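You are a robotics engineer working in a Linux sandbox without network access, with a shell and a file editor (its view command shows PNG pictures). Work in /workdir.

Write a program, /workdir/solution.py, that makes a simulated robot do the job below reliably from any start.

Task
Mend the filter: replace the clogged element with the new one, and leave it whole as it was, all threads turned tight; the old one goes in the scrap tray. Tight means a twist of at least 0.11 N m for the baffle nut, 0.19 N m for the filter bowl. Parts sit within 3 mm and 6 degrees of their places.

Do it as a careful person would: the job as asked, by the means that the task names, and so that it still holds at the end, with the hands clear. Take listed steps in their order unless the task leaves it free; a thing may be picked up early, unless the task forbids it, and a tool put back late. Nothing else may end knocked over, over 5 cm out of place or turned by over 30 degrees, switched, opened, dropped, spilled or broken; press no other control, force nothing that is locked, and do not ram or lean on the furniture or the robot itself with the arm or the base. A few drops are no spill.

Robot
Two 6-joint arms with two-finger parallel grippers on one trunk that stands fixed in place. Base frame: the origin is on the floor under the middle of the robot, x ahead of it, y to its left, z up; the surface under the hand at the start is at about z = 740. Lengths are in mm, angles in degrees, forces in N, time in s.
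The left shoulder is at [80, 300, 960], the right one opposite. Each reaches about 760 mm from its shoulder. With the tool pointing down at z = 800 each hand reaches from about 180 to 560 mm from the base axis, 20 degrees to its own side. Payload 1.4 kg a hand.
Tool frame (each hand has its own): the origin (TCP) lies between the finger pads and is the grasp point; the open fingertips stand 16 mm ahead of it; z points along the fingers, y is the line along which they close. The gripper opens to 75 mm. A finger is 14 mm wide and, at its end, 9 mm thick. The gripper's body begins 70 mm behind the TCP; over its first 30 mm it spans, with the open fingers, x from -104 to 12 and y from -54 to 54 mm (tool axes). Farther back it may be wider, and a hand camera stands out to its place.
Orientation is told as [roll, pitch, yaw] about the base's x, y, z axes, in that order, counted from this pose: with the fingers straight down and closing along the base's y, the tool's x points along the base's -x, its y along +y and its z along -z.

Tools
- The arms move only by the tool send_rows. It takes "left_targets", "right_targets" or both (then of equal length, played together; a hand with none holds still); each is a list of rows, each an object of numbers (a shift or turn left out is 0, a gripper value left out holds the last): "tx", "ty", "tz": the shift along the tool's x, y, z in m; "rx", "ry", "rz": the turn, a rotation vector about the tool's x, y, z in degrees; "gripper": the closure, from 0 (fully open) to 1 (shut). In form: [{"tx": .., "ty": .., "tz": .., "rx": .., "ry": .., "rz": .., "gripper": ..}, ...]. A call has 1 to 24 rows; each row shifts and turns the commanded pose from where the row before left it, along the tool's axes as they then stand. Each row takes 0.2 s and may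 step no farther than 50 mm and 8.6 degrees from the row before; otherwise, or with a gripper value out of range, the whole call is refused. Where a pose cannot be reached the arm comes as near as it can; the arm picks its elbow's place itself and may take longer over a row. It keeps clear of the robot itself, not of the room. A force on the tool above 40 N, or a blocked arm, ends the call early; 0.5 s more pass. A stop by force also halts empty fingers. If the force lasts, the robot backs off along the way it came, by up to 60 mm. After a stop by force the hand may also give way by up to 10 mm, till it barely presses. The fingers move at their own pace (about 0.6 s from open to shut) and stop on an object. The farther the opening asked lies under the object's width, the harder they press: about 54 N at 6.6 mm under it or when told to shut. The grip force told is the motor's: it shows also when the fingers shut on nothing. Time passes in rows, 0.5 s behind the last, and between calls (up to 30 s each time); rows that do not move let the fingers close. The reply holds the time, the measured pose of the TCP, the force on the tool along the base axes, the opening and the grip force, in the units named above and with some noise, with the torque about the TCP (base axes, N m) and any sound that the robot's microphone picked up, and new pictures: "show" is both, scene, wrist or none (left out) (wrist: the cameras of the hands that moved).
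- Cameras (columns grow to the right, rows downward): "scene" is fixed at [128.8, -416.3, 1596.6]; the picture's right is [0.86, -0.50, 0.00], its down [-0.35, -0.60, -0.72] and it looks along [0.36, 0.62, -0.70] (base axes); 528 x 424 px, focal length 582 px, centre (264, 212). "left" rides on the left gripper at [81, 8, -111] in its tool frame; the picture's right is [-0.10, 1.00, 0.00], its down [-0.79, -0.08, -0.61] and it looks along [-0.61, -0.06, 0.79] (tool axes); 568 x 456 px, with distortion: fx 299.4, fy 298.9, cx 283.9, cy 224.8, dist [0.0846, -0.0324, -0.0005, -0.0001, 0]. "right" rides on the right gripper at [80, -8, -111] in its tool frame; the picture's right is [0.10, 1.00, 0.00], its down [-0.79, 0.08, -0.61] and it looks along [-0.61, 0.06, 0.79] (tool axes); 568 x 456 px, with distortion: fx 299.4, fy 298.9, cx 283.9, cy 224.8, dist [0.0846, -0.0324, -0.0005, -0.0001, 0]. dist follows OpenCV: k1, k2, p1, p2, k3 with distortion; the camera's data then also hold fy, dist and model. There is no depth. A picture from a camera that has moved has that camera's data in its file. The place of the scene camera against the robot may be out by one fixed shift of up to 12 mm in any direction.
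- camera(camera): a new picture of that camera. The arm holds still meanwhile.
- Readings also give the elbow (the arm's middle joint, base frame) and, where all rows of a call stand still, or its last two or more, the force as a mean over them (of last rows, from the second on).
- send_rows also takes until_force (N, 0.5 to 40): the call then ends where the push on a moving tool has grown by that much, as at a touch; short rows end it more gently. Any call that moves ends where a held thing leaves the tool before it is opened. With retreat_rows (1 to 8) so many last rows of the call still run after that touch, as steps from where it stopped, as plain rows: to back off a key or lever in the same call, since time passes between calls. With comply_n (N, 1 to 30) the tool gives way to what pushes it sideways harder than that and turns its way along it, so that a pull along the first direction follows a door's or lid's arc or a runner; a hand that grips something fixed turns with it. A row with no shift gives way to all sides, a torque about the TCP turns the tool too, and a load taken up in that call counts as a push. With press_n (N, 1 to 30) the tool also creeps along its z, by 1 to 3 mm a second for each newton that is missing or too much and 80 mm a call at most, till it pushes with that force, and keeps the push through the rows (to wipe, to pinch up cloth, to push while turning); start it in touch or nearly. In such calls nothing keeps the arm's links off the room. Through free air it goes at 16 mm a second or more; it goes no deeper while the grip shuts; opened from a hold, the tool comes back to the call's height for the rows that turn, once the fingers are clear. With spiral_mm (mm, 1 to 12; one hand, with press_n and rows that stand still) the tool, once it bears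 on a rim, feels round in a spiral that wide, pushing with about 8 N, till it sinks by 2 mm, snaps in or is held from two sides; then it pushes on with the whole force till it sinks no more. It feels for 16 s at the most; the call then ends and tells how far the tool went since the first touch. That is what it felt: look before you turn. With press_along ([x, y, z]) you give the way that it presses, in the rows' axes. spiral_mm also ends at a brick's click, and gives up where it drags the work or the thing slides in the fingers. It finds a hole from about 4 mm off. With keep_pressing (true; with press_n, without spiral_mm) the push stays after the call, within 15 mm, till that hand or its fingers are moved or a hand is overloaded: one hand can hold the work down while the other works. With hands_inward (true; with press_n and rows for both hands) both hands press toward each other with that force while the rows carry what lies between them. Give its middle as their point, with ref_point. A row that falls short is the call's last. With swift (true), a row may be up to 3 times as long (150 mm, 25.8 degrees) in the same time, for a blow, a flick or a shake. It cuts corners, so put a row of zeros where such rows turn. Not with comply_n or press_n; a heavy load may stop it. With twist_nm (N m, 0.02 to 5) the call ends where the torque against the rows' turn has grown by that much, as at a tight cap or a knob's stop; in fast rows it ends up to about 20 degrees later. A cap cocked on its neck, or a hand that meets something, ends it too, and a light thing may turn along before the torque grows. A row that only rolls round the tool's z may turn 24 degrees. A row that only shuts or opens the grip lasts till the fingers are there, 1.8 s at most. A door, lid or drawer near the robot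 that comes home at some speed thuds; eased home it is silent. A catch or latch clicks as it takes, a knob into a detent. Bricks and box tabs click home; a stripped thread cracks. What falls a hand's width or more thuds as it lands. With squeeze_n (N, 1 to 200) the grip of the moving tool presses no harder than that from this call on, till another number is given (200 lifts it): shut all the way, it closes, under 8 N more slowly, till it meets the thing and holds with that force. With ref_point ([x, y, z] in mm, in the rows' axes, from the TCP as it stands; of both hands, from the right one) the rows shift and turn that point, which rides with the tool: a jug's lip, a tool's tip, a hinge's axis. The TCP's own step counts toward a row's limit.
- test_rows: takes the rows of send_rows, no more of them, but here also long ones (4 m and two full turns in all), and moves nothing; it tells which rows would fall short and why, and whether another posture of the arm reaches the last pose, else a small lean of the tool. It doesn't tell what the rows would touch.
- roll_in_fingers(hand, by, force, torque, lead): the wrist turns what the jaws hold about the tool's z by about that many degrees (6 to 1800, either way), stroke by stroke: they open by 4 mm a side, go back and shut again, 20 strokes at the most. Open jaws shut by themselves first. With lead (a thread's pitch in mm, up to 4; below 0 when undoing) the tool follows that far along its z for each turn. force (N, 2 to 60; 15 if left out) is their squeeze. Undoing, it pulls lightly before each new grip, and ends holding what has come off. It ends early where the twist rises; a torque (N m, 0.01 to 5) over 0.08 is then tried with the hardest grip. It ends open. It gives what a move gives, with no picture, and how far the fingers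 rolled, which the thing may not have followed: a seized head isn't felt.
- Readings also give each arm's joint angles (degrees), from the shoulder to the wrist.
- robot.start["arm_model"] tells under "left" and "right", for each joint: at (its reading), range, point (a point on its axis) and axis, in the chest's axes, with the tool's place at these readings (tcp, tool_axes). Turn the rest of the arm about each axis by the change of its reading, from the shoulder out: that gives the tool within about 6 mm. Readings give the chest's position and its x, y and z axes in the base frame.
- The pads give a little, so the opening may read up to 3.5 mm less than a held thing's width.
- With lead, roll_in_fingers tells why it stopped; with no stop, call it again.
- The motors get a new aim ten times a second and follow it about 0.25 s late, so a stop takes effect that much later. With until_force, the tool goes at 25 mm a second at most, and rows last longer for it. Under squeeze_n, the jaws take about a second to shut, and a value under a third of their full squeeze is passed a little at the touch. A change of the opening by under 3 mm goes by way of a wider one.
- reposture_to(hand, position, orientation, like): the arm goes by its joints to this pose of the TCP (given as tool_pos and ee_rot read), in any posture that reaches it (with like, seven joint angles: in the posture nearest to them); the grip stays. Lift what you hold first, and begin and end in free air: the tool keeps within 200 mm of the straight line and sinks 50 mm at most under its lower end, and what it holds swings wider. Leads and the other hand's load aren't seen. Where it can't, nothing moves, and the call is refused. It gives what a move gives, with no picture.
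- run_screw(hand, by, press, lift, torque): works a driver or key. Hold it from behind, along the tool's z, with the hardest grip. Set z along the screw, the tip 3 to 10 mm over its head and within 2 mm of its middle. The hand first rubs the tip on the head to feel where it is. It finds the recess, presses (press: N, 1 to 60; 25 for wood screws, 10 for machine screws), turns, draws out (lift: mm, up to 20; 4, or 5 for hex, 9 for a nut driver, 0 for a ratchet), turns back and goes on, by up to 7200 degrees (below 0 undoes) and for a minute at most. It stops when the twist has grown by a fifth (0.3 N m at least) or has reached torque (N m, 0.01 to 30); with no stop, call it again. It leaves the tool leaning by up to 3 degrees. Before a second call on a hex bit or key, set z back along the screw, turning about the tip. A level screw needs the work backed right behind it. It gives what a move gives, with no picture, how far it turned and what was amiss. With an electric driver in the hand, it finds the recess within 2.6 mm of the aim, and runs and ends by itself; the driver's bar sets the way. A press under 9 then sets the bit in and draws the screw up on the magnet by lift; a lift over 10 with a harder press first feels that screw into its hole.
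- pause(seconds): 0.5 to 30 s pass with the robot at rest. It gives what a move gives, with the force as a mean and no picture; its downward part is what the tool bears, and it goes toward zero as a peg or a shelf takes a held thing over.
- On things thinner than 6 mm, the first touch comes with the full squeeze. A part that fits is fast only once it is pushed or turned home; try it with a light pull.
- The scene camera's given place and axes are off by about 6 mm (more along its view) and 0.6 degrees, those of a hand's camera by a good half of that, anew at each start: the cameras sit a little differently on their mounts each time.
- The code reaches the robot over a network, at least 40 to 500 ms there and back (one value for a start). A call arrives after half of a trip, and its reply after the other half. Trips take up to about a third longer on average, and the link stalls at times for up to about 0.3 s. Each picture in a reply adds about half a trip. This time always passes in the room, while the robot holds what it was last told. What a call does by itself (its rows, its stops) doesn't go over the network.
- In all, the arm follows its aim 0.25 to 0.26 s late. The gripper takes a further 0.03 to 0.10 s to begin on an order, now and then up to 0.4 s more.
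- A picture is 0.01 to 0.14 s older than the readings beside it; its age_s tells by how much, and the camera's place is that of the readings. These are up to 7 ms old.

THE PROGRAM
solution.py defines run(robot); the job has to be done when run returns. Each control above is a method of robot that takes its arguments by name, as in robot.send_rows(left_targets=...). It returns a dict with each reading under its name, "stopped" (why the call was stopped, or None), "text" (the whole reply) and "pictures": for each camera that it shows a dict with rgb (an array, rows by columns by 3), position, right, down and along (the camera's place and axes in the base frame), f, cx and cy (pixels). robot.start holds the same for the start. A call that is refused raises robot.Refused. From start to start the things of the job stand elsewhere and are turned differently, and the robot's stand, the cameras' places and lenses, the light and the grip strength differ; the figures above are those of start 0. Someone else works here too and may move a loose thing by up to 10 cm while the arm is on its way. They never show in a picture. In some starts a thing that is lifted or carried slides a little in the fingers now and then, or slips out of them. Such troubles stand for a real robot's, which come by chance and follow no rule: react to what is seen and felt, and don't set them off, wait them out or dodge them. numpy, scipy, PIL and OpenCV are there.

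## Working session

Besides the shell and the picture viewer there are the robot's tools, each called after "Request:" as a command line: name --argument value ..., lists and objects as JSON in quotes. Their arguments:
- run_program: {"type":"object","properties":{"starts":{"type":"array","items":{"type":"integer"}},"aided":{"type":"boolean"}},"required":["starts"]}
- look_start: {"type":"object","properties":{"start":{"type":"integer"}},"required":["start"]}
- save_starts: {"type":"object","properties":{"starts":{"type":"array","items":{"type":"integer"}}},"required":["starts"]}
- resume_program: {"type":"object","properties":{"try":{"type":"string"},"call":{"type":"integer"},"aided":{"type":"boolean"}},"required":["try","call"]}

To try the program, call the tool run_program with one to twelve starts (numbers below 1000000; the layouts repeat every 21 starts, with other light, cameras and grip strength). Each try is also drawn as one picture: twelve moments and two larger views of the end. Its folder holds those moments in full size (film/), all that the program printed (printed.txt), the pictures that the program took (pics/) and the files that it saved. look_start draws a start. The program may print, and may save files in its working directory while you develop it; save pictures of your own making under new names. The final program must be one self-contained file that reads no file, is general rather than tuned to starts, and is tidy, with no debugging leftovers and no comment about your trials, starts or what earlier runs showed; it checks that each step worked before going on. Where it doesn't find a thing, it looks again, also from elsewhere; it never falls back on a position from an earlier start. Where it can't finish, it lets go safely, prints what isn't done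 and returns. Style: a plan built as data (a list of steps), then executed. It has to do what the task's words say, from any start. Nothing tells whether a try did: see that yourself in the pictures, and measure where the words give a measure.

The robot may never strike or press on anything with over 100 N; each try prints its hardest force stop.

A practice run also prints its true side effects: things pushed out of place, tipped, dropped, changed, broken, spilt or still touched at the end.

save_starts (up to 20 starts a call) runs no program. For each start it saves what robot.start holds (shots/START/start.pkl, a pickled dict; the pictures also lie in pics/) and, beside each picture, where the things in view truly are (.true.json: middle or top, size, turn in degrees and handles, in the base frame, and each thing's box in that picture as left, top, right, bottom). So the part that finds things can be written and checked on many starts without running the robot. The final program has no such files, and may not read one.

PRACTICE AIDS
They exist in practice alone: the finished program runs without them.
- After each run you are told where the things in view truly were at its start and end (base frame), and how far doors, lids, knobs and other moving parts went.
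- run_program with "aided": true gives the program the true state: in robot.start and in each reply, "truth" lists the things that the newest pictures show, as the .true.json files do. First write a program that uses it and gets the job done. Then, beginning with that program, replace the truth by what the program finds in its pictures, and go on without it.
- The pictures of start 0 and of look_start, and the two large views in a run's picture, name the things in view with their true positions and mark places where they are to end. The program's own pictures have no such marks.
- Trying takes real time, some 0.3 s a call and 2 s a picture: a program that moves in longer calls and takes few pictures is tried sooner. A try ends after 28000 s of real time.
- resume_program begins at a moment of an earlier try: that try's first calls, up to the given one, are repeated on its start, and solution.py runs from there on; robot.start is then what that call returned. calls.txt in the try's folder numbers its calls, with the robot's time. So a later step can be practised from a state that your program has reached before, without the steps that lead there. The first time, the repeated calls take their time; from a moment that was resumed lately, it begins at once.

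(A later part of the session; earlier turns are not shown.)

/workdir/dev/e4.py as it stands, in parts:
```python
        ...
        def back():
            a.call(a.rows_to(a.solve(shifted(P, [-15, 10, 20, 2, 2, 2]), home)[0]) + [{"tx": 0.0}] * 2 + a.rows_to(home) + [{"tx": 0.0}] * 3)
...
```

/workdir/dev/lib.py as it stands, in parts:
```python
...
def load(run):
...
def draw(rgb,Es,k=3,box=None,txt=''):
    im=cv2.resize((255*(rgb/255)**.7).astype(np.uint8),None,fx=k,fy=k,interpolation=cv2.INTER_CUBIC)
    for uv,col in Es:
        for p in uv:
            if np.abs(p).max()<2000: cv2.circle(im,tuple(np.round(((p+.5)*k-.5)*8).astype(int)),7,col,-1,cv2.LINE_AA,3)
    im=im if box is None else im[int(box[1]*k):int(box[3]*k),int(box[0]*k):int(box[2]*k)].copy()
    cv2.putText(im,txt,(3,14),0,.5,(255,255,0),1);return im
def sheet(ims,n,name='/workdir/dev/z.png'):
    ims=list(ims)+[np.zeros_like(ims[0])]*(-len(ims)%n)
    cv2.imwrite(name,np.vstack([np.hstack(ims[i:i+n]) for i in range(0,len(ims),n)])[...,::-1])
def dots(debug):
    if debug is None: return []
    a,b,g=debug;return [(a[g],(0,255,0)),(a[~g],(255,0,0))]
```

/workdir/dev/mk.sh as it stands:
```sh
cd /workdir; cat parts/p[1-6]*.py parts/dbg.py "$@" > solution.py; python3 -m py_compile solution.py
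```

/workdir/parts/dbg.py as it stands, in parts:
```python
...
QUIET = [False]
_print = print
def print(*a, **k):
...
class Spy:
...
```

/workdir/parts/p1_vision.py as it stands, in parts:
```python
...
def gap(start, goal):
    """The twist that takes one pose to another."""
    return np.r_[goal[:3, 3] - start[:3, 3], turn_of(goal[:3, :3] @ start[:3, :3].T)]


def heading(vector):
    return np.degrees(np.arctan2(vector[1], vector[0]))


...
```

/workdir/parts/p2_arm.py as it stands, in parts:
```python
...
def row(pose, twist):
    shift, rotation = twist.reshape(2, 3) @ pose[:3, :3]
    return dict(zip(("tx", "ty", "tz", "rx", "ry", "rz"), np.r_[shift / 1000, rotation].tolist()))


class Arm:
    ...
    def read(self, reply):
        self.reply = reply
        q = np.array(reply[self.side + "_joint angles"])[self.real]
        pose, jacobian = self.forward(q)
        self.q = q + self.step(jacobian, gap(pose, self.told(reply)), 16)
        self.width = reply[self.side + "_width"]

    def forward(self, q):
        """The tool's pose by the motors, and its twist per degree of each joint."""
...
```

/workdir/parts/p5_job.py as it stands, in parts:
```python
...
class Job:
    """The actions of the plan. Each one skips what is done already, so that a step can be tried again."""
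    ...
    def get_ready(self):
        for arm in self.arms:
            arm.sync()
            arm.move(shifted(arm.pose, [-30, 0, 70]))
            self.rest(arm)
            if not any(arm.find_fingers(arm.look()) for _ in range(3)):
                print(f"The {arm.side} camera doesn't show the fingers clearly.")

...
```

```bash
cd /workdir; cat > dev/lg.sh <<'E'
# lg.sh run pattern before after [nth]
f=/workdir/runs/$1/debug.txt
n=$(grep -n -E "$2" $f | sed -n "${5:-1}p" | cut -d: -f1)
sed -n "$((n-$3)),$((n+$4))p" $f | grep -v CHECKPOINT | sed 's/  */ /g' | cut -c1-${W:-170}
E
echo 0; sh dev/lg.sh 026_start0 Trouble 12 0; echo 4; sh dev/lg.sh 026_start4 Trouble 6 0;  sh dev/lg.sh 026_start4 Trouble 8 0 2; echo 13; grep fingers runs/026_start13/debug.txt;  sh dev/lg.sh 026_start13 Trouble 6 0; echo 11; sh dev/lg.sh 026_start11 Trouble 10 22
```

```text
0
 194 t=511.0 r p=[518.32 12.78 766.37] lead=[ 0.08 1.56 -0.12 -0.05 0.52 0.08] F=[0.0, 0.7, 0.9] T=[-0.03, 0.03, -0.01] w=54.0 g=0.0 
 195 t=512.2 r p=[516.47 11.63 762.56] lead=[ 0.03 1.4 0.07 1.22 -0.64 0.05] F=[0.0, -0.9, 0.9] T=[-0.02, -0.03, 0.0] w=54.0 g=0.1 
 196 t=513.3 r p=[512.41 9.7 761.64] lead=[ 0.03 -1.14 0.02 0.75 -0.66 0.01] F=[0.2, 0.5, -0.5] T=[-0.04, -0.05, -0.04] w=54.0 g=0.0 
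 197 t=516.5 r p=[511.77 9.33 761.93] lead=[ 0.06 -1.11 0.09 0.43 -0.55 0.09] F=[-0.2, -0.1, 0.3] T=[-0.01, -0.01, -0.03] w=23.9 g=13.2 
 198 t=518.3 r p=[510.89 9.04 784.76] lead=[-0.01 -1.34 -1.18 0.97 0.01 -0.08] F=[-0.7, 0.6, -0.8] T=[0.01, 0.01, 0.0] w=23.9 g=13.7 
 fit#39 near x=[-0.64 1.76 2.11 -0.17 -1.3 -0. ] share=0.89 n=31 merit=0.85
===== fit the new element 4_put_on t = 518.3 wall 10:56:57 cpu 27 MB 208
 200 t=523.2 r p=[482.99 111.71 918.66] lead=[ 0.19 1.74 -1.87 1.01 0.84 0.72] F=[-3.6, -3.5, -1.0] T=[0.06, 0.01, 0.04] w=23.9 g=13.3 
 201 t=524.1 r p=[483.11 111.4 919.6 ] lead=[ 0.04 0.16 -0.1 0.02 0.04 -0.02] F=[0.5, -0.5, 0.1] T=[0.0, -0.03, 0.0] w=23.9 g=13.0 
 fit#40 locate x=[ 3.64 5.9 10.4 1.71 -1.82 0.17] share=0.91 n=10 merit=0.89
 fit#40 locate x=[ 3.64 5.9 10.4 1.71 -1.82 0.17] share=0.91 n=10 merit=0.89
Trouble at 'fit the new element': the filter isn't where it was.
4
 30 t=62.0 l p=[496.85 112.88 846.64] lead=[ 0.67 1.39 -1.32 1.25 2.41 0.93] F=[-1.5, 1.9, -0.5] T=[-0.34, 0.2, -0.09] w=46.0 g=27.0 
 31 t=67.3 l p=[499.62 118.21 847.12] lead=[-0.35 1.07 -0.88 0.89 -0.8 -0.82] F=[-2.4, 0.3, -0.3] T=[0.02, 0.0, 0.02] w=74.7 g=0.2 
 32 t=73.5 l p=[496.72 112.74 847.73] lead=[ 0.77 1.5 -1.39 1.25 2.74 0.8 ] F=[-1.9, 1.8, 0.0] T=[-0.42, 0.17, -0.06] w=46.0 g=29.2 
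 33 t=78.9 l p=[498.79 119.72 847.26] lead=[-0.32 1.26 -1.28 0.95 -1.1 -0.53] F=[-2.8, 0.0, -0.2] T=[0.05, -0.01, 0.04] w=74.9 g=0.0 
 34 t=85.0 l p=[495.95 112.27 847.77] lead=[ 0.78 1.18 -0.9 0.66 3.02 0.71] F=[-2.8, 3.1, -0.8] T=[-0.52, -0.13, -0.08] w=46.1 g=28.4 
 35 t=87.1 l p=[496.38 112.84 848.39] lead=[ -11.23 0.73 0.32 -0.72 -56.37 -136.44] F=[-0.3, 0.1, -0.1] T=[0.01, 0.01, 0.01] w=74.8 g=0.1 ["left hand out of reach, approa
Trouble at 'unscrew the bowl': the left arm fell short.
 213 t=530.4 r p=[571.87 4.51 776.46] lead=[ 0.03 -1.95 -1.06 1.07 -0.11 -0.02] F=[-0.1, -0.5, -1.0] T=[-0.01, -0.01, 0.04] w=23.8 g=12.8 
 fit#42 near x=[ 0.16 -0.06 0.91 0.26 3.24 -0. ] share=0.81 n=30 merit=0.77
===== fit the new element 4_put_on t = 530.4 wall 10:57:38 cpu 30 MB 208
 215 t=534.5 r p=[481.42 110.74 921.13] lead=[ 0.13 1.22 -1.51 1.09 0.95 0.88] F=[-2.0, -2.8, -1.1] T=[0.01, 0.01, 0.01] w=23.8 g=12.7 
 216 t=535.4 r p=[481.09 110.48 921.3 ] lead=[-0.01 0.15 -0.23 0.09 0. -0. ] F=[-0.3, -0.5, 0.0] T=[-0.03, 0.0, 0.0] w=23.8 g=12.9 
 fit#43 locate x=[-4.47 4.05 10.08 0.46 0.38 0.3 ] share=1.00 n=12 merit=0.97
 fit#43 locate x=[-4.47 4.05 10.08 0.46 0.38 0.3 ] share=1.00 n=12 merit=0.97
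Trouble at 'fit the new element': the filter isn't where it was.
13
  fit#0 fingers x=[-0.02 -0.65  2.18 -0.02  0.05 -0.13] share=0.83 n=65 merit=0.79
  fit#1 fingers x=[-0.03 -0.68  2.19 -0.03  0.05 -0.13] share=0.83 n=65 merit=0.80
  fit#2 fingers x=[-0.02 -0.67  2.2  -0.03  0.05 -0.13] share=0.83 n=65 merit=0.80
The left camera doesn't show the fingers clearly.
  fit#3 fingers x=[ 0.33  4.6   1.95 -0.19 -0.09 -0.  ] share=1.00 n=78 merit=0.94
 fit#13 locate x=[-0.02 -0.49 -0.14 0.1 -0.08 -0.01] share=1.00 n=32 merit=0.98
 63 t=159.5 l p=[496.61 20.33 855.34] lead=[-0.13 1.35 -0.01 -0.99 0.56 -0.01] F=[-2.1, 0.3, 0.0] T=[0.03, 0.02, -0.01] w=74.6 g=0.1 
 64 t=160.5 l p=[500.48 19.41 855.02] lead=[ 0.01 1.57 -0.04 -0.45 0.7 0.01] F=[0.9, -0.6, 1.1] T=[0.0, 0.03, -0.04] w=74.6 g=0.0 
 65 t=166.6 l p=[493.99 15.95 853.87] lead=[ 0.28 1.59 -1.35 0.86 1.31 1.08] F=[-1.9, 2.8, -0.8] T=[-0.03, -0.01, -0.03] w=46.3 g=27.7 
 66 t=168.0 l p=[492.8 17.25 860.59] lead=[ 0.04 0. -1.1 0.39 -0.03 -0.61] F=[-1.4, 1.5, -1.7] T=[-0.01, -0.02, 0.01] w=46.3 g=27.3 
 rise 6.7
Trouble at 'unscrew the bowl': a pose is out of the left arm's reach.
11
 176 t=511.4 l p=[434.11 -54.66 829.23] lead=[ 0.08 1.07 -0.1 0.09 -0.42 0.08] F=[-0.7, 0.7, -0.6] T=[0.0, 0.02, 0.0] w=24.0 g=14.1 
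 177 t=513.9 l p=[433.28 -52.71 882.57] lead=[ 0.46 -1.39 -1.64 1.2 1.05 0.86] F=[-0.5, 0.1, -2.2] T=[-0.02, -0.06, -0.03] w=24.0 g=14.4 
 178 t=515.4 l p=[432.33 -51.5 890.8 ] lead=[ 0.42 -1.23 -1.77 0.89 0.72 0.34] F=[0.3, 0.5, -0.8] T=[-0.02, -0.01, 0.02] w=24.0 g=13.8 
 fit#32 locate x=[-2.26 -0.85 -0.98 0.17 0.28 -0.13] share=0.96 n=67 merit=0.88
 fit#32 near x=[-0.14 0.19 0.08 -0.21 0.19 0. ] share=0.94 n=33 merit=0.86
===== scrap the clogged element 3_fetch t = 515.4 wall 10:57:03 cpu 25 MB 204
===== scrap the clogged element 3_scrap t = 515.4 wall 10:57:03 cpu 25 MB 204
 180 t=519.8 l p=[533.29 97.23 883.44] lead=[ 0.39 1.3 -1.77 -1.43 -0.16 0.31] F=[1.7, -0.2, -0.2] T=[0.01, 0.0, 0.03] w=6.3 g=0.0 stopped in row 12 (left hand): the held
Trouble at 'scrap the clogged element': the left arm stopped: stopped in row 12 (left hand): the held thing left the tool; the commanded pose is now the measured one.
 182 t=522.8 l p=[533.14 97.55 883.02] lead=[ 0.03 -0.04 -0.02 0.02 -0. 0.02] F=[0.0, -0.3, -0.4] T=[0.01, 0.03, 0.01] w=0.2 g=10.4 
 183 t=524.5 l p=[533.15 97.28 883.04] lead=[ 0.01 -0.06 0.01 0.01 -0. 0. ] F=[-0.3, 0.0, 0.5] T=[0.01, -0.01, 0.0] w=54.9 g=0.0 
 184 t=526.4 l p=[515.19 106.31 914.31] lead=[-0.07 -1.54 0.18 1.07 -0.01 0.03] F=[2.5, -0.8, -0.2] T=[-0.01, 0.01, 0.03] w=54.9 g=0.0 
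 185 t=529.8 l p=[405.5 -28.97 900.86] lead=[ 0.1 0.84 0.34 -0.73 0.54 0.23] F=[-0.7, -0.5, 1.1] T=[0.03, 0.04, -0.03] w=74.6 g=0.1 
 fit#33 locate x=[-0.33 -0.96 1.77 -0.2 -0.22 0.02] share=0.96 n=86 merit=0.91
 187 t=533.2 l p=[364.73 10.97 990.19] lead=[ 0.03 0.7 -0.53 0.72 0.34 -0.22] F=[-0.8, 2.1, -0.4] T=[0.0, -0.03, -0.01] w=74.6 g=0.0 
 fit#34 locate x=[-2.82 -1.58 1.48 -0.32 -0.1 -0.22] share=1.00 n=108 merit=0.95
 fit#34 near x=[ 0.16 1.74 1.99 -0.3 -0.26 0. ] share=0.80 n=51 merit=0.75
 fit#34 near x=[-1.75 -2.04 1.63 0.05 -0.34 -0. ] share=0.88 n=15 merit=0.87
 fit#34 near x=[ 1.12 -2.16 0.28 0.04 0.02 -0. ] share=1.00 n=16 merit=0.96
 fit#34 near x=[-3.31 0.88 0.59 -0.77 -0.71 -0. ] share=0.54 n=26 merit=0.48
 fit#34 near x=[-7.61 0.84 -0.8 0.95 0.54 -0. ] share=0.77 n=37 merit=0.66
 fit#34 near x=[-4.47 -3.87 2.2 0.96 2.84 0. ] share=0.58 n=28 merit=0.48
 fit#34 near x=[27.16 10.1 -1.51 2.83 1.34 0. ] share=0.79 n=38 merit=0.60
 fit#34 near x=[ 2.93 0.52 -1.37 -0.06 -0.58 0. ] share=0.97 n=62 merit=0.89
===== scrap the clogged element 3_take_off t = 533.2 wall 10:57:22 cpu 28 MB 204
===== scrap the clogged element 3_fetch t = 533.2 wall 10:57:22 cpu 28 MB 204
 189 t=539.0 l p=[398.77 91.46 989.05] lead=[ 0.07 -1.03 0.83 -0.86 0.18 -0.29] F=[0.7, -1.1, 1.9] T=[0.01, -0.01, 0.0] w=74.6 g=0.1 
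 fit#35 locate x=[-1.21 0.14 0.37 -0.23 0.16 -0.02] share=1.00 n=108 merit=0.96
 fit#35 near x=[ 0.3 1.07 0.71 -0.75 -0.27 -0. ] share=0.83 n=53 merit=0.79
```

```bash
cd /workdir && python3 - <<'E'
import sys;sys.path.insert(0,'dev')
from lib import *
for run,ts in (('026_start4',(60,90)),('026_start13',(140,170)),('026_start0',(45,70)),('026_start7',(45,70)),('026_start9',(45,70))):
    d=load(run);print(run)
    for l in d['log']:
        if ts[0]<l['reply']['time']<ts[1] and abs(l['q'][5])>30:
            print(l['reply']['time'],l['q'],'lead',l['aim']-l['q'],'yaw %.0f'%heading(-l['pose'][:3,0]),[x for x in l['reply']['text'].split('\n') if 'reach' in x])
    print('error',d['log'][-1]['error'])
E
```

```text
026_start4
62.0 [ 27.62  43.27  75.39  50.72 116.71  67.49] lead [ 0.67  1.39 -1.32  1.25  2.41  0.93] yaw 42 []
67.3 [ 16.57  43.05  76.2   49.72  60.62 -67.62] lead [-0.35  1.07 -0.88  0.89 -0.8  -0.82] yaw -87 []
73.5 [ 27.53  43.12  75.37  50.86 116.38  67.62] lead [ 0.77  1.5  -1.39  1.25  2.74  0.8 ] yaw 43 []
78.9 [ 16.54  42.82  76.5   49.8   60.91 -67.91] lead [-0.32  1.26 -1.28  0.95 -1.1  -0.53] yaw -88 []
85.0 [ 27.52  43.39  74.79  51.59 116.09  67.71] lead [ 0.78  1.18 -0.9   0.66  3.02  0.71] yaw 43 []
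87.1 [ 27.45  43.3   74.82  51.6  116.18  68.  ] lead [ -11.23    0.73    0.32   -0.72  -56.37 -136.44] yaw 43 ["left hand out of reach, approached as far as the arm can: row 1 (row 1: the arm can't take that pose from this posture; short by 0.0 mm and 3.0 degrees)"]
89.6 [ 27.45  43.3   74.82  51.6  116.18  68.  ] lead [0. 0. 0. 0. 0. 0.] yaw 43 []
error [0. 0. 0. 0. 0. 0. 0. 0. 0. 0. 0. 0. 0. 0. 0. 0. 0. 0.]
026_start13
142.1 [ 27.39  56.    50.98  62.87  61.96 -67.19] lead [-0.37  1.84 -1.74  1.17 -0.79 -0.82] yaw -98 []
148.2 [ 36.89  57.44  47.61  65.58 116.32  65.98] lead [ 0.48  1.62 -1.07  0.65  1.72  1.43] yaw 32 []
149.6 [ 36.8   57.82  46.7   66.48 116.29  66.4 ] lead [ 0.09 -0.4  -1.72  1.55  0.03 -0.42] yaw 32 []
151.0 [ 36.73  58.65  45.03  67.92 116.08  66.88] lead [ 0.26  0.12 -2.05  2.02  0.24 -1.14] yaw 32 []
152.0 [ 36.79  57.3   47.69  65.58 116.11  65.78] lead [ 0.3  -1.11  0.78 -0.66  0.8  -0.3 ] yaw 31 []
157.4 [ 27.25  56.06  50.39  63.67  61.85 -67.51] lead [-0.23  1.78 -1.29  0.53 -0.67 -0.5 ] yaw -98 []
158.2 [ 27.31  55.91  50.56  63.55  61.87 -67.6 ] lead [-0.07  0.15 -0.18  0.11 -0.02  0.09] yaw -98 []
159.5 [ 27.45  55.91  50.57  63.56  62.17 -67.59] lead [-0.13  1.35 -0.01 -0.99  0.56 -0.01] yaw -98 []
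160.5 [ 27.44  55.96  50.61  62.58  62.49 -67.6 ] lead [ 0.01  1.57 -0.04 -0.45  0.7   0.01] yaw -99 []
166.6 [ 37.03  57.55  47.55  65.72 116.67  66.28] lead [ 0.28  1.59 -1.35  0.86  1.31  1.08] yaw 32 []
168.0 [ 36.99  57.53  46.01  67.79 116.7   66.89] lead [ 0.04  0.   -1.1   0.39 -0.03 -0.61] yaw 32 []
error [ 0.39 -0.19  0.03 -0.22 -0.13  0.14 -0.56 -0.77 -3.05 -0.02 -1.48 -0.02 -0.74  0.3   0.49  0.53 -0.05 -0.3 ]
026_start0
45.7 [ 16.6   42.73  76.92  49.63  60.98 -67.33] lead [-0.01 -1.22  0.02 -0.75  0.8   0.01] yaw -87 []
46.8 [ 16.6   42.69  76.91  49.59  61.3  -67.31] lead [-0.01 -1.33  0.01 -0.89  0.81 -0.02] yaw -87 []
52.9 [ 27.49  43.59  74.91  51.51 116.11  67.5 ] lead [ 0.53  1.65 -1.74  1.51  2.55  1.14] yaw 42 []
58.3 [ 16.48  41.98  78.12  48.61  61.12 -67.2 ] lead [-0.3   1.44 -1.33  0.83 -1.05 -0.88] yaw -87 []
64.6 [ 27.41  43.72  74.27  52.37 116.01  68.21] lead [ 0.61  1.48 -1.19  0.78  2.65  0.43] yaw 43 []
error [0. 0. 0. 0. 0. 0. 0. 0. 0. 0. 0. 0. 0. 0. 0. 0. 0. 0.]
026_start7
46.0 [ 21.97  48.79  66.01  55.4   60.55 -67.31] lead [ 0.03 -1.13 -0.06 -0.01  0.76 -0.02] yaw -92 []
52.1 [ 32.11  47.96  67.5   53.44 115.59  66.86] lead [ 0.32  1.15 -1.18  1.11  1.34  1.16] yaw 37 []
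57.7 [ 22.11  47.91  67.22  54.4   60.41 -66.7 ] lead [-0.48  1.67 -1.43  1.03 -0.73 -1.18] yaw -92 []
63.8 [ 32.1   47.71  67.3   53.5  115.91  66.29] lead [ 0.33  1.36 -1.08  1.19  1.01  1.73] yaw 37 []
69.3 [ 22.14  47.96  67.18  54.5   60.43 -66.9 ] lead [-0.5   1.58 -1.49  1.06 -0.74 -0.97] yaw -92 []
error [-0.72 -0.21  0.9  -0.66  0.81 -0.13 -0.39 -6.1   1.38  0.53 -0.68 -0.43 -0.43  1.13 -0.32 -0.15  0.23  0.32]
026_start9
51.6 [ 38.87  54.15  55.33  58.32  61.25 -65.8 ] lead [-0.37  1.2  -0.72  0.75 -0.82 -0.95] yaw -108 []
52.4 [ 38.92  54.18  55.2   58.62  61.21 -66.01] lead [-0.05 -0.02  0.12 -0.31  0.04  0.21] yaw -108 []
54.0 [ 38.92  54.17  55.12  58.74  62.93 -66.01] lead [-0.    0.02  0.09  1.27  0.83  0.  ] yaw -108 []
55.0 [ 38.92  54.25  55.12  60.51  63.42 -66.04] lead [-0.    1.06 -0.01  0.25  0.66  0.02] yaw -107 []
61.0 [ 48.88  53.02  57.1   56.99 117.27  66.3 ] lead [ 0.2   1.61 -1.02  0.83  2.04  1.74] yaw 20 []
66.3 [ 38.84  54.39  54.6   60.32  62.69 -66.89] lead [-0.36  1.3  -0.76  0.38 -0.85 -0.63] yaw -108 []
error [ -3.33   0.62   0.63   0.16  -1.83  -1.1  -13.7  -18.23   4.18  -0.34  -0.82   0.12  -0.38   1.43   0.6    0.03   0.42   2.17]
```

```bash
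cd /workdir && cat > dev/tr.py <<'E'
# tr.py : sheet of the last picture before each listed trouble:  run:nth[:back] ...
import sys,re;sys.path.insert(0,'/workdir/dev')
from lib import *
ims=[];k=float(sys.argv[2]);box=eval(sys.argv[3])
for a in sys.argv[4:]:
    run,n,*back=a.split(':');d=load(run)
    if n[0]=='#': idx=int(n[1:])
    else:
        L=open(f'/workdir/runs/{run}/debug.txt').read().split('\n')
        j=[i for i,l in enumerate(L) if l.startswith('Trouble')][int(n)]
        t=float(next(re.search(r't=([\d.]+)',l).group(1) for l in L[j::-1] if re.search(r' t=([\d.]+)',l)))
        idx=max(i for i,r in enumerate(d['shots']) if r['time']<=t+.01)-int(back[0] if back else 0)
    r=d['shots'][idx]
    ims.append(draw(r['shot']['rgb'],[e for f in r['fits'] for e in dots(f[2])],k,box,f"{run[4:]} #{idx} t={r['time']} "+' '.join('%.2f'%f[3] for f in r['fits'][:3])))
sheet(ims,int(sys.argv[1]))
E
python3 dev/tr.py 4 1.2 100,0,470,300 026_start0:0 026_start4:1 026_start7:0 026_start9:2 026_start9:0 026_start9:1 026_start10:0 026_start10:1; for s in 9 10; do sh dev/lg.sh 026_start$s Trouble 7 0; done;  sh dev/lg.sh 026_start7 Trouble 8 0
```

```text
 fit#54 near x=[ 0.49 -3.35 0.6 0.06 -0.13 0. ] share=1.00 n=48 merit=0.99
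 every row is in reach
 best_pose left merit -25.0 at [347.6 26.02 760.1 ] yaw -44 tilt 30
 243 t=556.4 l p=[301.69 70.12 876.69] lead=[ 0.28 1.13 0.37 -0.79 0.58 0.48] F=[-0.5, -0.9, 1.2] T=[0.0, 0.01, 0.02] w=59.8 g=0.1 
 244 t=557.2 l p=[301.63 69.83 877.04] lead=[-0.01 0.05 0.01 -0. 0.09 0.09] F=[0.2, -1.2, 0.0] T=[0.01, -0.01, 0.0] w=59.8 g=0.0 
 fit#55 near x=[-1.08 -2.34 -0.17 -0.02 -0.06 0. ] share=1.00 n=48 merit=0.98
 246 t=560.6 l p=[336.87 32.82 783.52] lead=[ 0.13 0.6 -0.62 -0.99 0.42 0.46] F=[-1.1, 1.2, 1.0] T=[0.03, 0.0, -0.06] w=59.8 g=0.0 
Trouble at 'screw the baffle nut on': the baffle nut has been moved.
 246 t=568.1 r p=[ 290.07 -319.29 982.37] lead=[-0.33 0.03 0.47 0.2 -0.4 -0.49] F=[0.8, 0.2, -0.6] T=[-0.06, 0.01, -0.01] w=54.1 g=0.1 
 every row is in reach
 best_pose left merit -25.0 at [346.01 20.83 756.66] yaw -44 tilt 30
 248 t=572.2 l p=[300.73 66.05 871.48] lead=[ 0.46 0.86 0.27 -0.61 0.73 0.23] F=[0.1, 0.6, 1.0] T=[0.04, 0.01, -0.02] w=60.1 g=0.0 
 249 t=573.1 l p=[301.14 65.99 871.9 ] lead=[ 0.09 0.03 0.04 0.02 0.1 -0. ] F=[0.5, 0.4, 0.6] T=[0.03, 0.0, 0.03] w=60.1 g=0.1 
 fit#59 near x=[ 1.97 5.06 0.75 -0.07 0.21 -0. ] share=1.00 n=48 merit=0.98
 251 t=576.4 l p=[337.93 36.06 780.97] lead=[-0.11 0.83 -1.14 -0.48 0.02 -0.64] F=[-1.0, 1.6, 0.2] T=[-0.01, 0.05, 0.01] w=60.1 g=0.1 
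Trouble at 'screw the baffle nut on': the baffle nut has been moved.
 374 t=911.7 l p=[500.34 71.47 854.61] lead=[-0.06 1.4 0.06 -0.16 0.1 -0.05] F=[-2.0, 1.9, 2.7] T=[-0.22, 0.04, 0.0] w=46.9 g=26.0 
 fit#90 locate x=[ 0.47 1.11 0.15 -0.02 -0.06 0.19] share=1.00 n=50 merit=0.90
 fit#90 near x=[ 0.65 -0.01 -0.16 -0.03 -0.43 -0. ] share=0.67 n=34 merit=0.65
 foot [ 0.04 0.34 63.86]
 TRUTH element [498.0, 70.0, 820.0] y-4.0 t0 [804.0, 836.0] | baffle nut [498.0, 70.0, 842.0] y-126.0 t0 [836.0, 849.0] | filter bowl [498.0, 70.0, 850.0] y-63.0 t0 [804.
 376 t=915.8 l p=[501.2 72.86 854.53] lead=[-0.31 2.19 -0.95 1.56 -0.9 -1.54] F=[-1.3, -0.3, 2.9] T=[0.26, 0.28, 0.06] w=46.4 g=25.1 
 fit#91 locate x=[-0.8 0.03 -0.48 0.03 0.16 0.02] share=1.00 n=20 merit=0.96
 fit#91 locate x=[-0.8 0.03 -0.48 0.03 0.16 0.02] share=1.00 n=20 merit=0.96
Trouble at 'screw the bowl on': the filter isn't where it was.
```

View /workdir/dev/z.png

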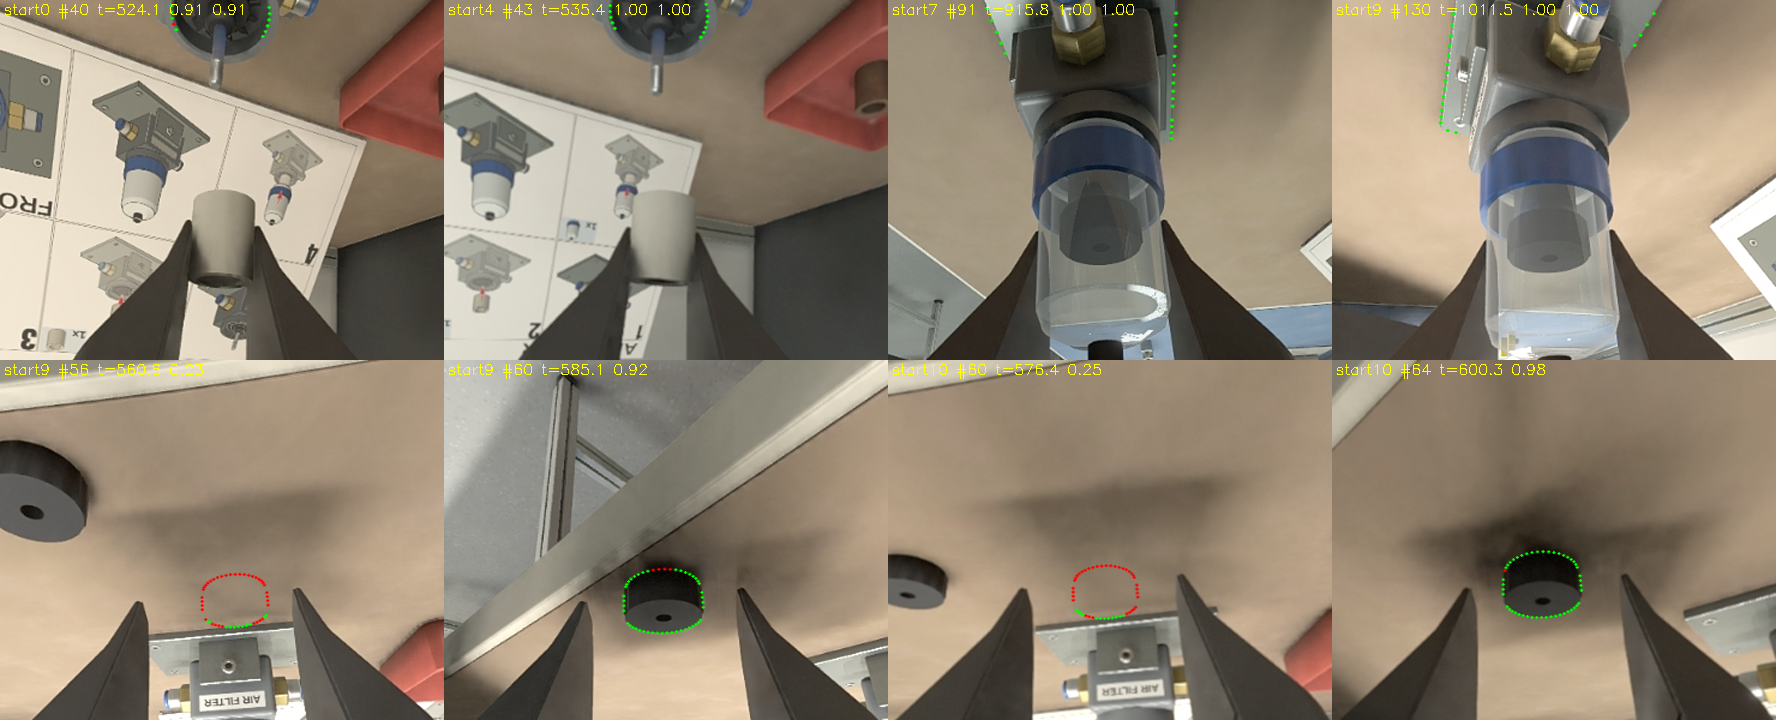

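```bash
cd /workdir && sh dev/lg.sh 026_start5 "5_put_on t" 8 75 | grep -v locate | sed -e 's/TRUTH element[^|]*|/TRUTH/' -e 's/lead=\[[^]]*\]//' -e 's/T=\[[^]]*\]//'
```

```text
 244 t=553.7 l p=[381.41 24.89 761.77]  F=[-1.5, 2.0, 0.8]  w=60.2 g=0.1 
 fit#54 near x=[-1.66 -1.46 0.46 -0.17 0.25 0. ] share=1.00 n=48 merit=0.98
 246 t=555.1 l p=[382.7 22. 761.95]  F=[-0.9, 0.4, 1.5]  w=60.2 g=0.1 
 247 t=556.1 l p=[381.25 20.73 761.63]  F=[-1.0, 1.0, 0.9]  w=60.2 g=0.1 
 248 t=557.1 l p=[381.35 21.93 761.93]  F=[-0.4, -0.8, -0.5]  w=60.2 g=0.1 
 249 t=559.8 l p=[380.48 22.76 761.52]  F=[0.0, -0.2, -0.1]  w=30.3 g=20.5 
 250 t=561.4 l p=[379.98 23.44 783.8 ]  F=[-1.1, 0.1, -1.8]  w=30.3 g=20.7 
 fit#55 near x=[-0.06 0.15 0.36 -0.12 0.21 0. ] share=1.00 n=35 merit=0.99
===== screw the baffle nut on 5_put_on t = 561.4 wall 10:58:44 cpu 36 MB 209
 252 t=565.4 l p=[492.41 31.27 913.2 ]  F=[-2.6, 2.6, -1.2]  w=30.3 g=20.8 
 253 t=566.3 l p=[492.03 30.7 913.73]  F=[-0.8, 0.5, 0.5]  w=30.3 g=20.9 
 fit#56 near x=[-0.08 0.01 -0.01 -0.03 0.29 0. ] share=1.00 n=35 merit=0.99
 255 t=568.5 l p=[498.63 29.92 884.68]  F=[-3.4, 2.4, -0.5]  w=30.3 g=20.7 
 fit#57 near x=[-0.02 0.01 0.03 0.02 -0.08 0. ] share=1.00 n=35 merit=0.99
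 257 t=570.7 l p=[500.6 29.62 874.62]  F=[0.5, 0.4, 1.9]  w=30.3 g=21.2 
 fit#58 near x=[ 0. -0.01 -0.02 -0.01 -0.01 0. ] share=1.00 n=35 merit=0.98
 foot [ -2.35 1.11 114.08]
 TRUTH baffle nut [497.0, 21.0, 860.0] y-101.0 t1 [853.0, 867.0] |
 259 t=572.2 l p=[502.72 27.77 873.36]  F=[-0.9, 1.5, -0.6]  w=30.3 g=21.1 
 fit#59 near x=[0.01 0. 0.01 0. 0.02 0. ] share=1.00 n=35 merit=0.98
 foot [ 0.4 -0.05 112.69]
 TRUTH baffle nut [499.0, 19.0, 859.0] y-101.0 t1 [852.0, 865.0] |
 261 t=574.1 l p=[500.79 28.98 865.22]  F=[-0.1, -0.1, 1.0]  w=30.3 g=20.9 
 fit#60 near x=[-0.04 0. -0. -0.02 -0.05 -0. ] share=0.97 n=34 merit=0.93
 foot [ -1.74 1.44 104.96]
 TRUTH baffle nut [497.0, 21.0, 851.0] y-101.0 t1 [844.0, 858.0] |
 263 t=575.6 l p=[502.55 28.8 864.23]  F=[0.2, 0.7, 0.6]  w=30.3 g=20.5 
 fit#61 near x=[-0.02 -0.01 0.03 -0.01 -0.04 -0. ] share=0.89 n=31 merit=0.85
 foot [ -0.75 0.34 103.63]
 TRUTH baffle nut [498.0, 20.0, 849.0] y-101.0 t1 [843.0, 856.0] |
 fit#62 near x=[-0.01 -0. -0.02 -0.02 -0.01 -0. ] share=0.94 n=33 merit=0.91
 foot [ -0.78 0.26 103.59]
 TRUTH baffle nut [498.0, 20.0, 849.0] y-101.0 t1 [843.0, 856.0] |
 266 t=578.1 l p=[501.99 29.39 862.91]  F=[-0.9, 1.5, 2.1]  w=30.3 g=20.6 
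 fit#63 near x=[-0.09 0.02 0. -0.06 -0.19 -0. ] share=0.91 n=32 merit=0.87
 foot [ -1.07 0.78 102.67]
 TRUTH baffle nut [498.0, 20.0, 848.0] y-101.0 t0 [842.0, 855.0] |
 268 t=580.5 l p=[501.89 28.84 862.76]  F=[-3.8, 2.4, 1.7]  w=30.3 g=21.1 
 fit#64 near x=[-0.12 0.01 0.15 -0.07 -0.38 -0. ] share=0.89 n=31 merit=0.83
 foot [ -1.18 0.83 102.66]
 TRUTH baffle nut [498.0, 20.0, 848.0] y-101.0 t0 [842.0, 855.0] |
 270 t=582.8 l p=[502.62 28.85 862.97]  F=[-3.9, 2.1, 1.8]  w=30.3 g=21.4 
 fit#65 near x=[-0.09 -0.01 0.08 -0.07 -0.29 -0. ] share=0.89 n=31 merit=0.83
 foot [ -1.22 0.89 102.67]
 TRUTH baffle nut [498.0, 20.0, 848.0] y-101.0 t0 [842.0, 855.0] |
 272 t=585.1 l p=[502.56 29.45 863.08]  F=[-3.5, 2.8, 3.1]  w=30.3 g=20.3 
 fit#66 near x=[-0.04 -0.01 0.05 -0.05 -0.2 -0. ] share=0.86 n=30 merit=0.82
 foot [ -1.29 0.97 102.76]
 TRUTH baffle nut [498.0, 20.0, 848.0] y-101.0 t0 [842.0, 855.0] |
 274 t=587.4 l p=[502.13 28.43 863.01]  F=[-3.5, 1.9, 2.3]  w=30.3 g=20.4 
 fit#67 near x=[-0. -0.01 0.06 -0.05 -0.14 -0. ] share=0.91 n=32 merit=0.83
 foot [ -1.35 0.93 102.87]
 TRUTH baffle nut [498.0, 20.0, 848.0] y-101.0 t0 [842.0, 855.0] |
 276 t=589.8 l p=[502.67 29.25 863.09]  F=[-3.5, 3.0, 2.1]  w=30.3 g=20.8 
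 277 t=591.2 l p=[502.79 29.45 867.29]  F=[0.0, 0.7, -1.2]  w=30.3 g=20.9 
 278 t=592.5 l p=[502.49 28.8 866.53]  F=[3.0, -3.2, 0.0]  w=30.3 g=20.7 
 fit#68 near x=[-0.02 -0.01 0.04 -0.05 -0.13 -0. ] share=0.94 n=33 merit=0.88
 foot [ -1.82 1.12 104.39]
 TRUTH baffle nut [498.0, 20.0, 850.0] y-101.0 t0 [843.0, 856.0] |
 280 t=594.0 l p=[502.9 29.46 862.99]  F=[-0.6, 1.1, 0.5]  w=30.3 g=20.6 
 fit#69 near x=[ 0.03 -0.01 -0.02 -0.05 -0.05 -0. ] share=0.94 n=33 merit=0.87
 foot [ -1.04 0.64 103.78]
 TRUTH baffle nut [498.0, 20.0, 849.0] y-101.0 t0 [843.0, 856.0] |
 fit#70 near x=[ 0.02 0. -0.02 -0.05 -0.06 -0. ] share=0.94 n=33 merit=0.88
 foot [ -1.06 0.63 103.77]
 TRUTH baffle nut [498.0, 20.0, 849.0] y-101.0 t0 [843.0, 856.0] |
 283 t=596.2 l p=[502.62 29.42 862.38]  F=[-1.1, 1.3, 1.7]  w=30.3 g=20.7 
```

```bash
cd /workdir && cat > dev/ft.py <<'E'
import sys,re,glob
for f in sys.argv[1:]:
    L=open(f+'/debug.txt').read().split('\n');print('==',f)
    cur=None;out=[]
    for i,l in enumerate(L):
        if l.startswith('====='):
            if out: print(' ',cur,' '.join(out[-7:] if len(out)>9 else out),f'({len(out)})')
            cur=re.search(r' (\d+_\w+) t',l).group(1);out=[]
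        m=re.match(r'\s+(foot|seated) \[(.*)\]',l)
        if m: out.append('('+','.join('%.1f'%float(x) for x in m.group(2).split())+')')
        m=re.match(r'\s+rise (.*)',l)
        if m: out.append('r'+m.group(1))
        if 'seated None' in l: out.append('None')
    if out: print(' ',cur,' '.join(out[-7:]))
E
python3 dev/ft.py runs/026_start{7,9,10,11}; python3 dev/ft.py runs/026_start5 | head -6
```

```text
== runs/026_start7
  1_take_off r1.5 r1.8 r1.1 r1.3 r4.6 r8.8 (6)
  2_take_off r1.9 r1.1 r1.7 r1.1 r1.6 r2.3 r10.8 (12)
  4_put_on (-3.1,-0.5,105.8) (0.3,0.3,106.8) (-3.3,-2.3,72.5) (-1.0,0.1,73.2) (-1.4,-0.5,66.3) (-0.2,0.4,66.8) (-0.3,0.3,66.8) (-0.4,-0.0,65.6) (-0.8,-0.2,64.0) (9)
  4_leave_seated (-0.9,-0.1,64.0) (1)
  5_put_on (1.5,-1.1,106.4) (0.3,-0.0,106.0) (0.2,0.1,106.0) (-0.6,0.7,102.4) (0.7,0.7,102.3) r1.7 r2.2 (10)
  5_leave_seated (-0.4,0.5,96.1) (1)
  6_put_on (-2.8,0.4,67.5) (-2.7,0.1,67.6) (0.9,-0.6,68.5) (1.0,-0.6,68.4) (0.0,0.3,63.9) r1.2 r1.5 (12)
  6_take_off r4.8 r11.4 (2)
  6_put_on (-1.3,-0.3,69.2) (-1.2,-0.3,69.1) (-1.6,-0.0,67.1) (-1.4,-0.1,66.9) (-0.1,0.2,63.5) r1.0 r1.4 (14)
  6_take_off r4.3 r7.5 (2)
  6_put_on (-2.4,0.1,68.1) (1.6,-0.5,68.9) (1.0,-1.2,68.9) (0.5,-0.0,63.6) (-0.4,-0.6,63.2) r1.7 r2.1 (12)
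  6_leave_seated (0.7,-0.6,57.9) (1)
== runs/026_start9
  1_take_off r1.7 r2.0 r1.6 r2.0 r1.8 r2.0 r9.9 (7)
  2_take_off r2.2 r1.5 r1.9 r1.9 r2.4 r3.0 r10.2 (12)
  4_put_on (3.2,-0.7,81.4) (1.1,-1.1,80.2) (0.2,2.0,72.6) (-0.3,1.3,69.8) (-0.5,-0.5,70.3) (-0.5,-0.4,70.4) (-0.8,0.5,63.9) (10)
  4_leave_seated (-0.9,0.4,63.7) (1)
  5_put_on (-0.7,0.4,103.7) (-0.7,0.3,103.6) (-0.7,0.2,103.2) (-0.5,0.6,102.4) (0.3,0.5,101.8) r1.9 r2.4 (11)
  5_leave_seated (0.1,0.2,95.7) (1)
  6_put_on (-1.4,0.8,67.3) (-1.2,0.8,67.2) (-0.9,0.7,67.2) (-0.9,0.5,67.2) (0.5,-0.8,63.7) r1.2 r1.6 (41)
  6_take_off r2.0 r6.6 r7.4 (3)
  6_put_on (-0.8,0.6,67.3) (-0.7,0.6,67.3) (-0.6,0.6,67.3) (0.6,-0.9,63.7) (0.3,-0.8,63.6) r1.8 r2.2 (15)
  6_leave_seated (0.8,-0.9,57.6) (1)
== runs/026_start10
  1_take_off r2.1 r2.3 r2.0 r2.3 r1.8 r2.0 r2.7 r12.1 (8)
  2_take_off r2.0 r2.6 r1.9 r2.3 r1.9 r2.3 r2.1 r2.5 r6.0 (9)
  4_put_on (1.5,0.6,79.4) (-2.6,-0.1,71.6) (-0.1,1.3,71.0) (-0.1,1.2,71.0) (0.1,0.8,70.0) (-1.3,-0.7,65.2) (-0.1,0.3,63.6) (12)
  4_leave_seated (-0.4,0.2,64.0) (1)
== runs/026_start11
  1_take_off r1.9 r2.0 r1.8 r2.4 r1.9 r2.6 r5.2 r10.1 (8)
  2_take_off r2.1 r2.0 r2.5 r1.9 r2.2 r3.9 r10.0 (10)
  4_put_on (0.9,1.0,81.4) (-1.4,1.3,72.2) (1.2,-1.0,71.5) (0.9,-0.8,71.3) (0.9,-0.9,71.3) (0.6,-0.6,70.4) (-0.8,0.8,64.2) (11)
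  4_leave_seated (-0.6,0.7,63.7) (1)
  5_put_on (-0.9,1.0,102.7) (-0.8,0.9,102.6) (-0.8,0.9,102.6) (-0.6,0.7,102.5) (0.7,0.9,102.3) r2.5 r2.5 (11)
  5_leave_seated (0.1,0.2,95.9) (1)
  6_put_on (-0.3,-0.5,70.0) (-0.2,-0.5,69.8) (-0.4,-0.1,66.3) (0.4,-0.4,63.6) (-0.1,-1.9,63.2) r2.6 r2.8 (13)
  6_leave_seated (0.6,-0.5,57.8) (1)
== runs/026_start5
  1_take_off r1.8 r2.5 r1.8 r2.0 r8.2 (5)
  2_take_off r2.5 r2.0 r2.2 r2.2 r2.5 r5.0 r16.5 (14)
  4_put_on (-1.1,-0.3,112.4) (-1.2,0.5,82.3) (-1.1,0.6,81.8) (-1.7,-0.1,72.8) (-0.2,1.2,73.0) (-0.4,1.1,72.2) (-1.6,-0.4,64.8) (-0.3,0.6,63.8) (8)
  4_leave_seated (-0.4,0.5,64.0) (1)
  5_put_on (-0.9,0.8,102.9) (-0.9,0.8,103.0) (-0.8,0.7,102.9) (-0.9,0.7,103.0) (-0.9,0.7,103.0) r2.8 r11.0 (37)
```

```bash
cd /workdir && sh dev/lg.sh 026_start9 "6_put_on t" -22 110 | grep -E " t=|foot|TRUTH" | sed -e 's/TRUTH.*filter bowl/TRUTH/' -e 's/ w=.*//' | paste -s -d'\n' | awk '/ t=/{printf "\n%s",$0;next}{printf "%s",$0}' | cut -c1-230
```

```text
dev/lg.sh: line 4: n--22: arithmetic syntax error in expression (error token is "22")
```

```bash
cd /workdir && W=300 sh dev/lg.sh 026_start9 "6_put_on t" 0 110 | grep -E " t=|foot|TRUTH" | sed -e 's/TRUTH.*filter bowl/TRUTH/' -e 's/ w=.*//' | awk '/ t=/{printf "\n%s",$0;next}{printf "%s",$0}' | cut -c1-230 | tail -22
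```

```text
 399 t=922.8 l p=[434.03 -52.81 904.45] lead=[ 0.32 -1.44 0.6 -1.35 0.76 0.75] F=[2.1, -2.0, 0.6] T=[-0.02, 0.03, -0.03] foot [ -3.35 4.19 113.71] TRUTH [434.0, -52.0, 899.0] y-115.0 t3 [852.0, 947.0] |
 401 t=924.2 l p=[439.6 -56.57 904.37] lead=[ 0.16 1.13 -0.22 -0.6 -0.4 0.08] F=[0.5, -0.5, 0.8] T=[0.02, 0.02, 0.02] foot [ 2.75 -1.57 115.09] TRUTH [439.0, -57.0, 901.0] y-115.0 t1 [854.0, 948.0] |
 403 t=925.8 l p=[438.3 -56.46 905.91] lead=[ 0.02 -1.07 -0.01 0.89 -0.6 -0. ] F=[1.2, -0.8, -1.2] T=[-0.06, -0.01, 0.02] foot [ 1.11 -0.28 114.67] TRUTH [438.0, -56.0, 900.0] y-115.0 t2 [853.0, 947.0] |
 405 t=928.6 l p=[434.96 -54.79 872.31] lead=[ 0.17 0.94 0.64 -0.81 0.6 0.7 ] F=[0.5, -0.3, -0.5] T=[-0.02, 0.01, -0.02] foot [-1.27 1.85 82.74] TRUTH [436.0, -54.0, 869.0] y-115.0 t2 [821.0, 916.0] |
 407 t=930.3 l p=[437.67 -56.64 873.69] lead=[ 0.02 0.98 -0. -0.66 -0.51 -0. ] F=[0.9, 0.8, 0.0] T=[-0.01, 0.04, 0.0] foot [ 1.01 -0. 83.11] TRUTH [438.0, -55.0, 869.0] y-115.0 t2 [822.0, 916.0] |
 409 t=932.6 l p=[435.58 -55.42 864.9 ] lead=[ 0.18 -0.02 1.64 -1.95 -0.01 0.05] F=[1.2, -0.5, 0.4] T=[0.01, -0.02, -0.03] foot [-1.06 1.55 74.08] TRUTH [436.0, -54.0, 860.0] y-115.0 t2 [813.0, 907.0] |
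 411 t=934.1 l p=[437.98 -56.85 860.56] lead=[ 0.07 0.93 -0.28 -1.29 -0.36 0.01] F=[-1.5, 1.3, -0.8] T=[0.06, 0.04, -0.01] foot [ 0.71 -1.49 70.45] TRUTH [437.0, -56.0, 857.0] y-115.0 t1 [810.0, 903.0] |
 413 t=935.7 l p=[435.75 -55.21 860.73] lead=[ 0.03 -1.06 0.09 0. 0.54 -0.02] F=[-0.8, 0.6, -1.1] T=[-0.04, 0.01, -0.02] foot [-2.35 1.2 69.38] TRUTH [435.0, -54.0, 856.0] y-115.0 t2 [808.0, 903.0] |
 415 t=937.3 l p=[435.8 -54.91 858.95] lead=[ 0.03 1.06 -0.03 -1.04 0.52 0.01] F=[-0.3, 0.0, -0.3] T=[0.01, 0.03, -0.03] foot [-1.59 1.87 69.21] TRUTH [436.0, -53.0, 856.0] y-115.0 t2 [808.0, 903.0] |
 417 t=939.2 l p=[435.64 -55. 857.11] lead=[-0. 1.75 -0.06 0.13 0.02 -0.01] F=[-0.7, -0.3, 2.2] T=[0.05, 0.06, -0.02] foot [-1.81 2.11 67.12] TRUTH [436.0, -53.0, 853.0] y-115.0 t2 [806.0, 901.0] |
 419 t=941.6 l p=[434.98 -56.03 857.5 ] lead=[ 0.15 2.32 -0.82 -0.35 -0.1 0.1 ] F=[-1.8, 1.4, 4.1] T=[0.06, 0.18, 0.03] foot [-1.49 1.75 67.2 ] TRUTH [435.0, -53.0, 854.0] y-115.0 t2 [806.0, 901.0] |
 421 t=944.0 l p=[435.95 -56.02 857.25] lead=[ 0.19 2.16 -0.64 -0.34 -0.12 0.14] F=[-3.1, 3.5, 2.3] T=[0.1, 0.0, 0.02] foot [-1.1 1.28 67.2 ] TRUTH [436.0, -54.0, 853.0] y-115.0 t2 [806.0, 901.0] |
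 423 t=946.5 l p=[436.04 -55.73 857.56] lead=[ 0.18 2.19 -0.69 -0.13 -0.25 0.13] F=[-3.3, 4.1, 3.7] T=[0.09, 0.12, -0.01] foot [-1.01 1.12 67.21] TRUTH [436.0, -54.0, 854.0] y-115.0 t1 [807.0, 900.0] |
 425 t=948.8 l p=[436.13 -55.64 857.66] lead=[ 0.17 2.02 -0.34 -0.4 -0.28 0.12] F=[-0.5, 3.2, 3.7] T=[0.11, 0.12, 0.01] foot [-0.91 0.95 67.2 ] TRUTH [436.0, -54.0, 854.0] y-115.0 t1 [807.0, 900.0] |
 427 t=951.2 l p=[436.7 -55.5 857.62] lead=[-0.01 1.95 -0.26 -0.29 -0.29 0.11] F=[-2.4, 2.5, 3.6] T=[0.1, 0.12, 0.03]
 428 t=952.7 l p=[436.4 -55.01 861.36] lead=[-0.01 -1.39 -1.09 0.89 -0.09 -0.01] F=[0.2, 0.6, -2.3] T=[-0.06, -0.02, -0.01]
 429 t=953.9 l p=[435.93 -55.34 859.74] lead=[ 0.01 -1.55 0.87 -0.81 -0.58 0.11] F=[3.0, -1.3, 0.5] T=[0.05, 0.05, 0.03] foot [-1.68 1.12 67.54] TRUTH [435.0, -53.0, 854.0] y-115.0 t1 [807.0, 900.0] |
 431 t=955.5 l p=[436.58 -55.4 856.12] lead=[ 0.01 0.92 -0.08 -0.85 0.4 -0.03] F=[0.2, 0.3, 0.7] T=[0.04, 0.04, -0.02] foot [-0.56 -0.03 66.65] TRUTH [436.0, -54.0, 853.0] y-115.0 t1 [806.0, 900.0] | foot [-0.55 -0.05 66.67] TRUTH
 434 t=958.0 l p=[437.2 -57.8 853.58] lead=[-0.03 1.2 0.08 0.48 0.03 -0.07] F=[-1.6, 2.0, 1.6] T=[-0.18, 0.0, -0.05] foot [ 0.78 -1.04 63.56] TRUTH [437.0, -55.0, 850.0] y-115.0 t0 [804.0, 896.0] |
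 436 t=960.4 l p=[438.88 -55.81 854.94] lead=[-0.09 -1.09 1.22 0.85 -0.63 -0.05] F=[3.0, -3.0, 0.5] T=[0.41, 0.08, 0.09] foot [ 1.28 -1.34 63.75] TRUTH [437.0, -55.0, 850.0] y-115.0 t0 [804.0, 896.0] |
 438 t=962.8 l p=[438.05 -56.34 854.29] lead=[-0.21 -1.22 1.29 0.99 -0.11 -0.02] F=[3.0, -4.2, 1.1] T=[0.47, 0.18, 0.02] foot [ 1.25 -1.42 63.81] TRUTH [437.0, -55.0, 850.0] y-115.0 t0 [804.0, 896.0] |
 440 t=965.1 l p=[437.97 -56.89 854.26] lead=[-0.32 -1.35 1.54 0.78 -0.22 -0.03] F=[1.8, -4.3, 0.3] T=[0.48, 0.04, 0.06]
```

```bash
cd /workdir && cat > dev/e14.py <<'E'


def run(robot):
    robot = Spy(robot)
    job = Job(robot)
    QUIET[0] = True
    job.get_ready()
    for arm in job.arms:
        def ok(q):
            mid = q.copy(); mid[4] = 90
            p0, p1 = arm.forward(mid)[0], arm.forward(q)[0]
            t = robot.test_rows(**{arm.side + "_targets": [row(arm.aim, gap(arm.aim, p0)), row(p0, gap(p0, p1))]})["text"]
            return t
        for j4 in (20, 55, 78):
            for j6 in (-110, -67, 0, 30, 67, 100):
                out = []
                for j5 in (30, 150):
                    q = np.array([0, 45, 75, j4, j5, j6], float)
                    t = ok(q)
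                    out.append(t.replace(arm.side + " hand would fall short: ", "").replace("the arm can't take that pose from this posture", "cant")[:90])
                _print(arm.side, j4, j6, out) if arm.side == "left" or j4 == 55 else None
E
sh dev/mk.sh dev/e14.py
```

```text
(no output)
```

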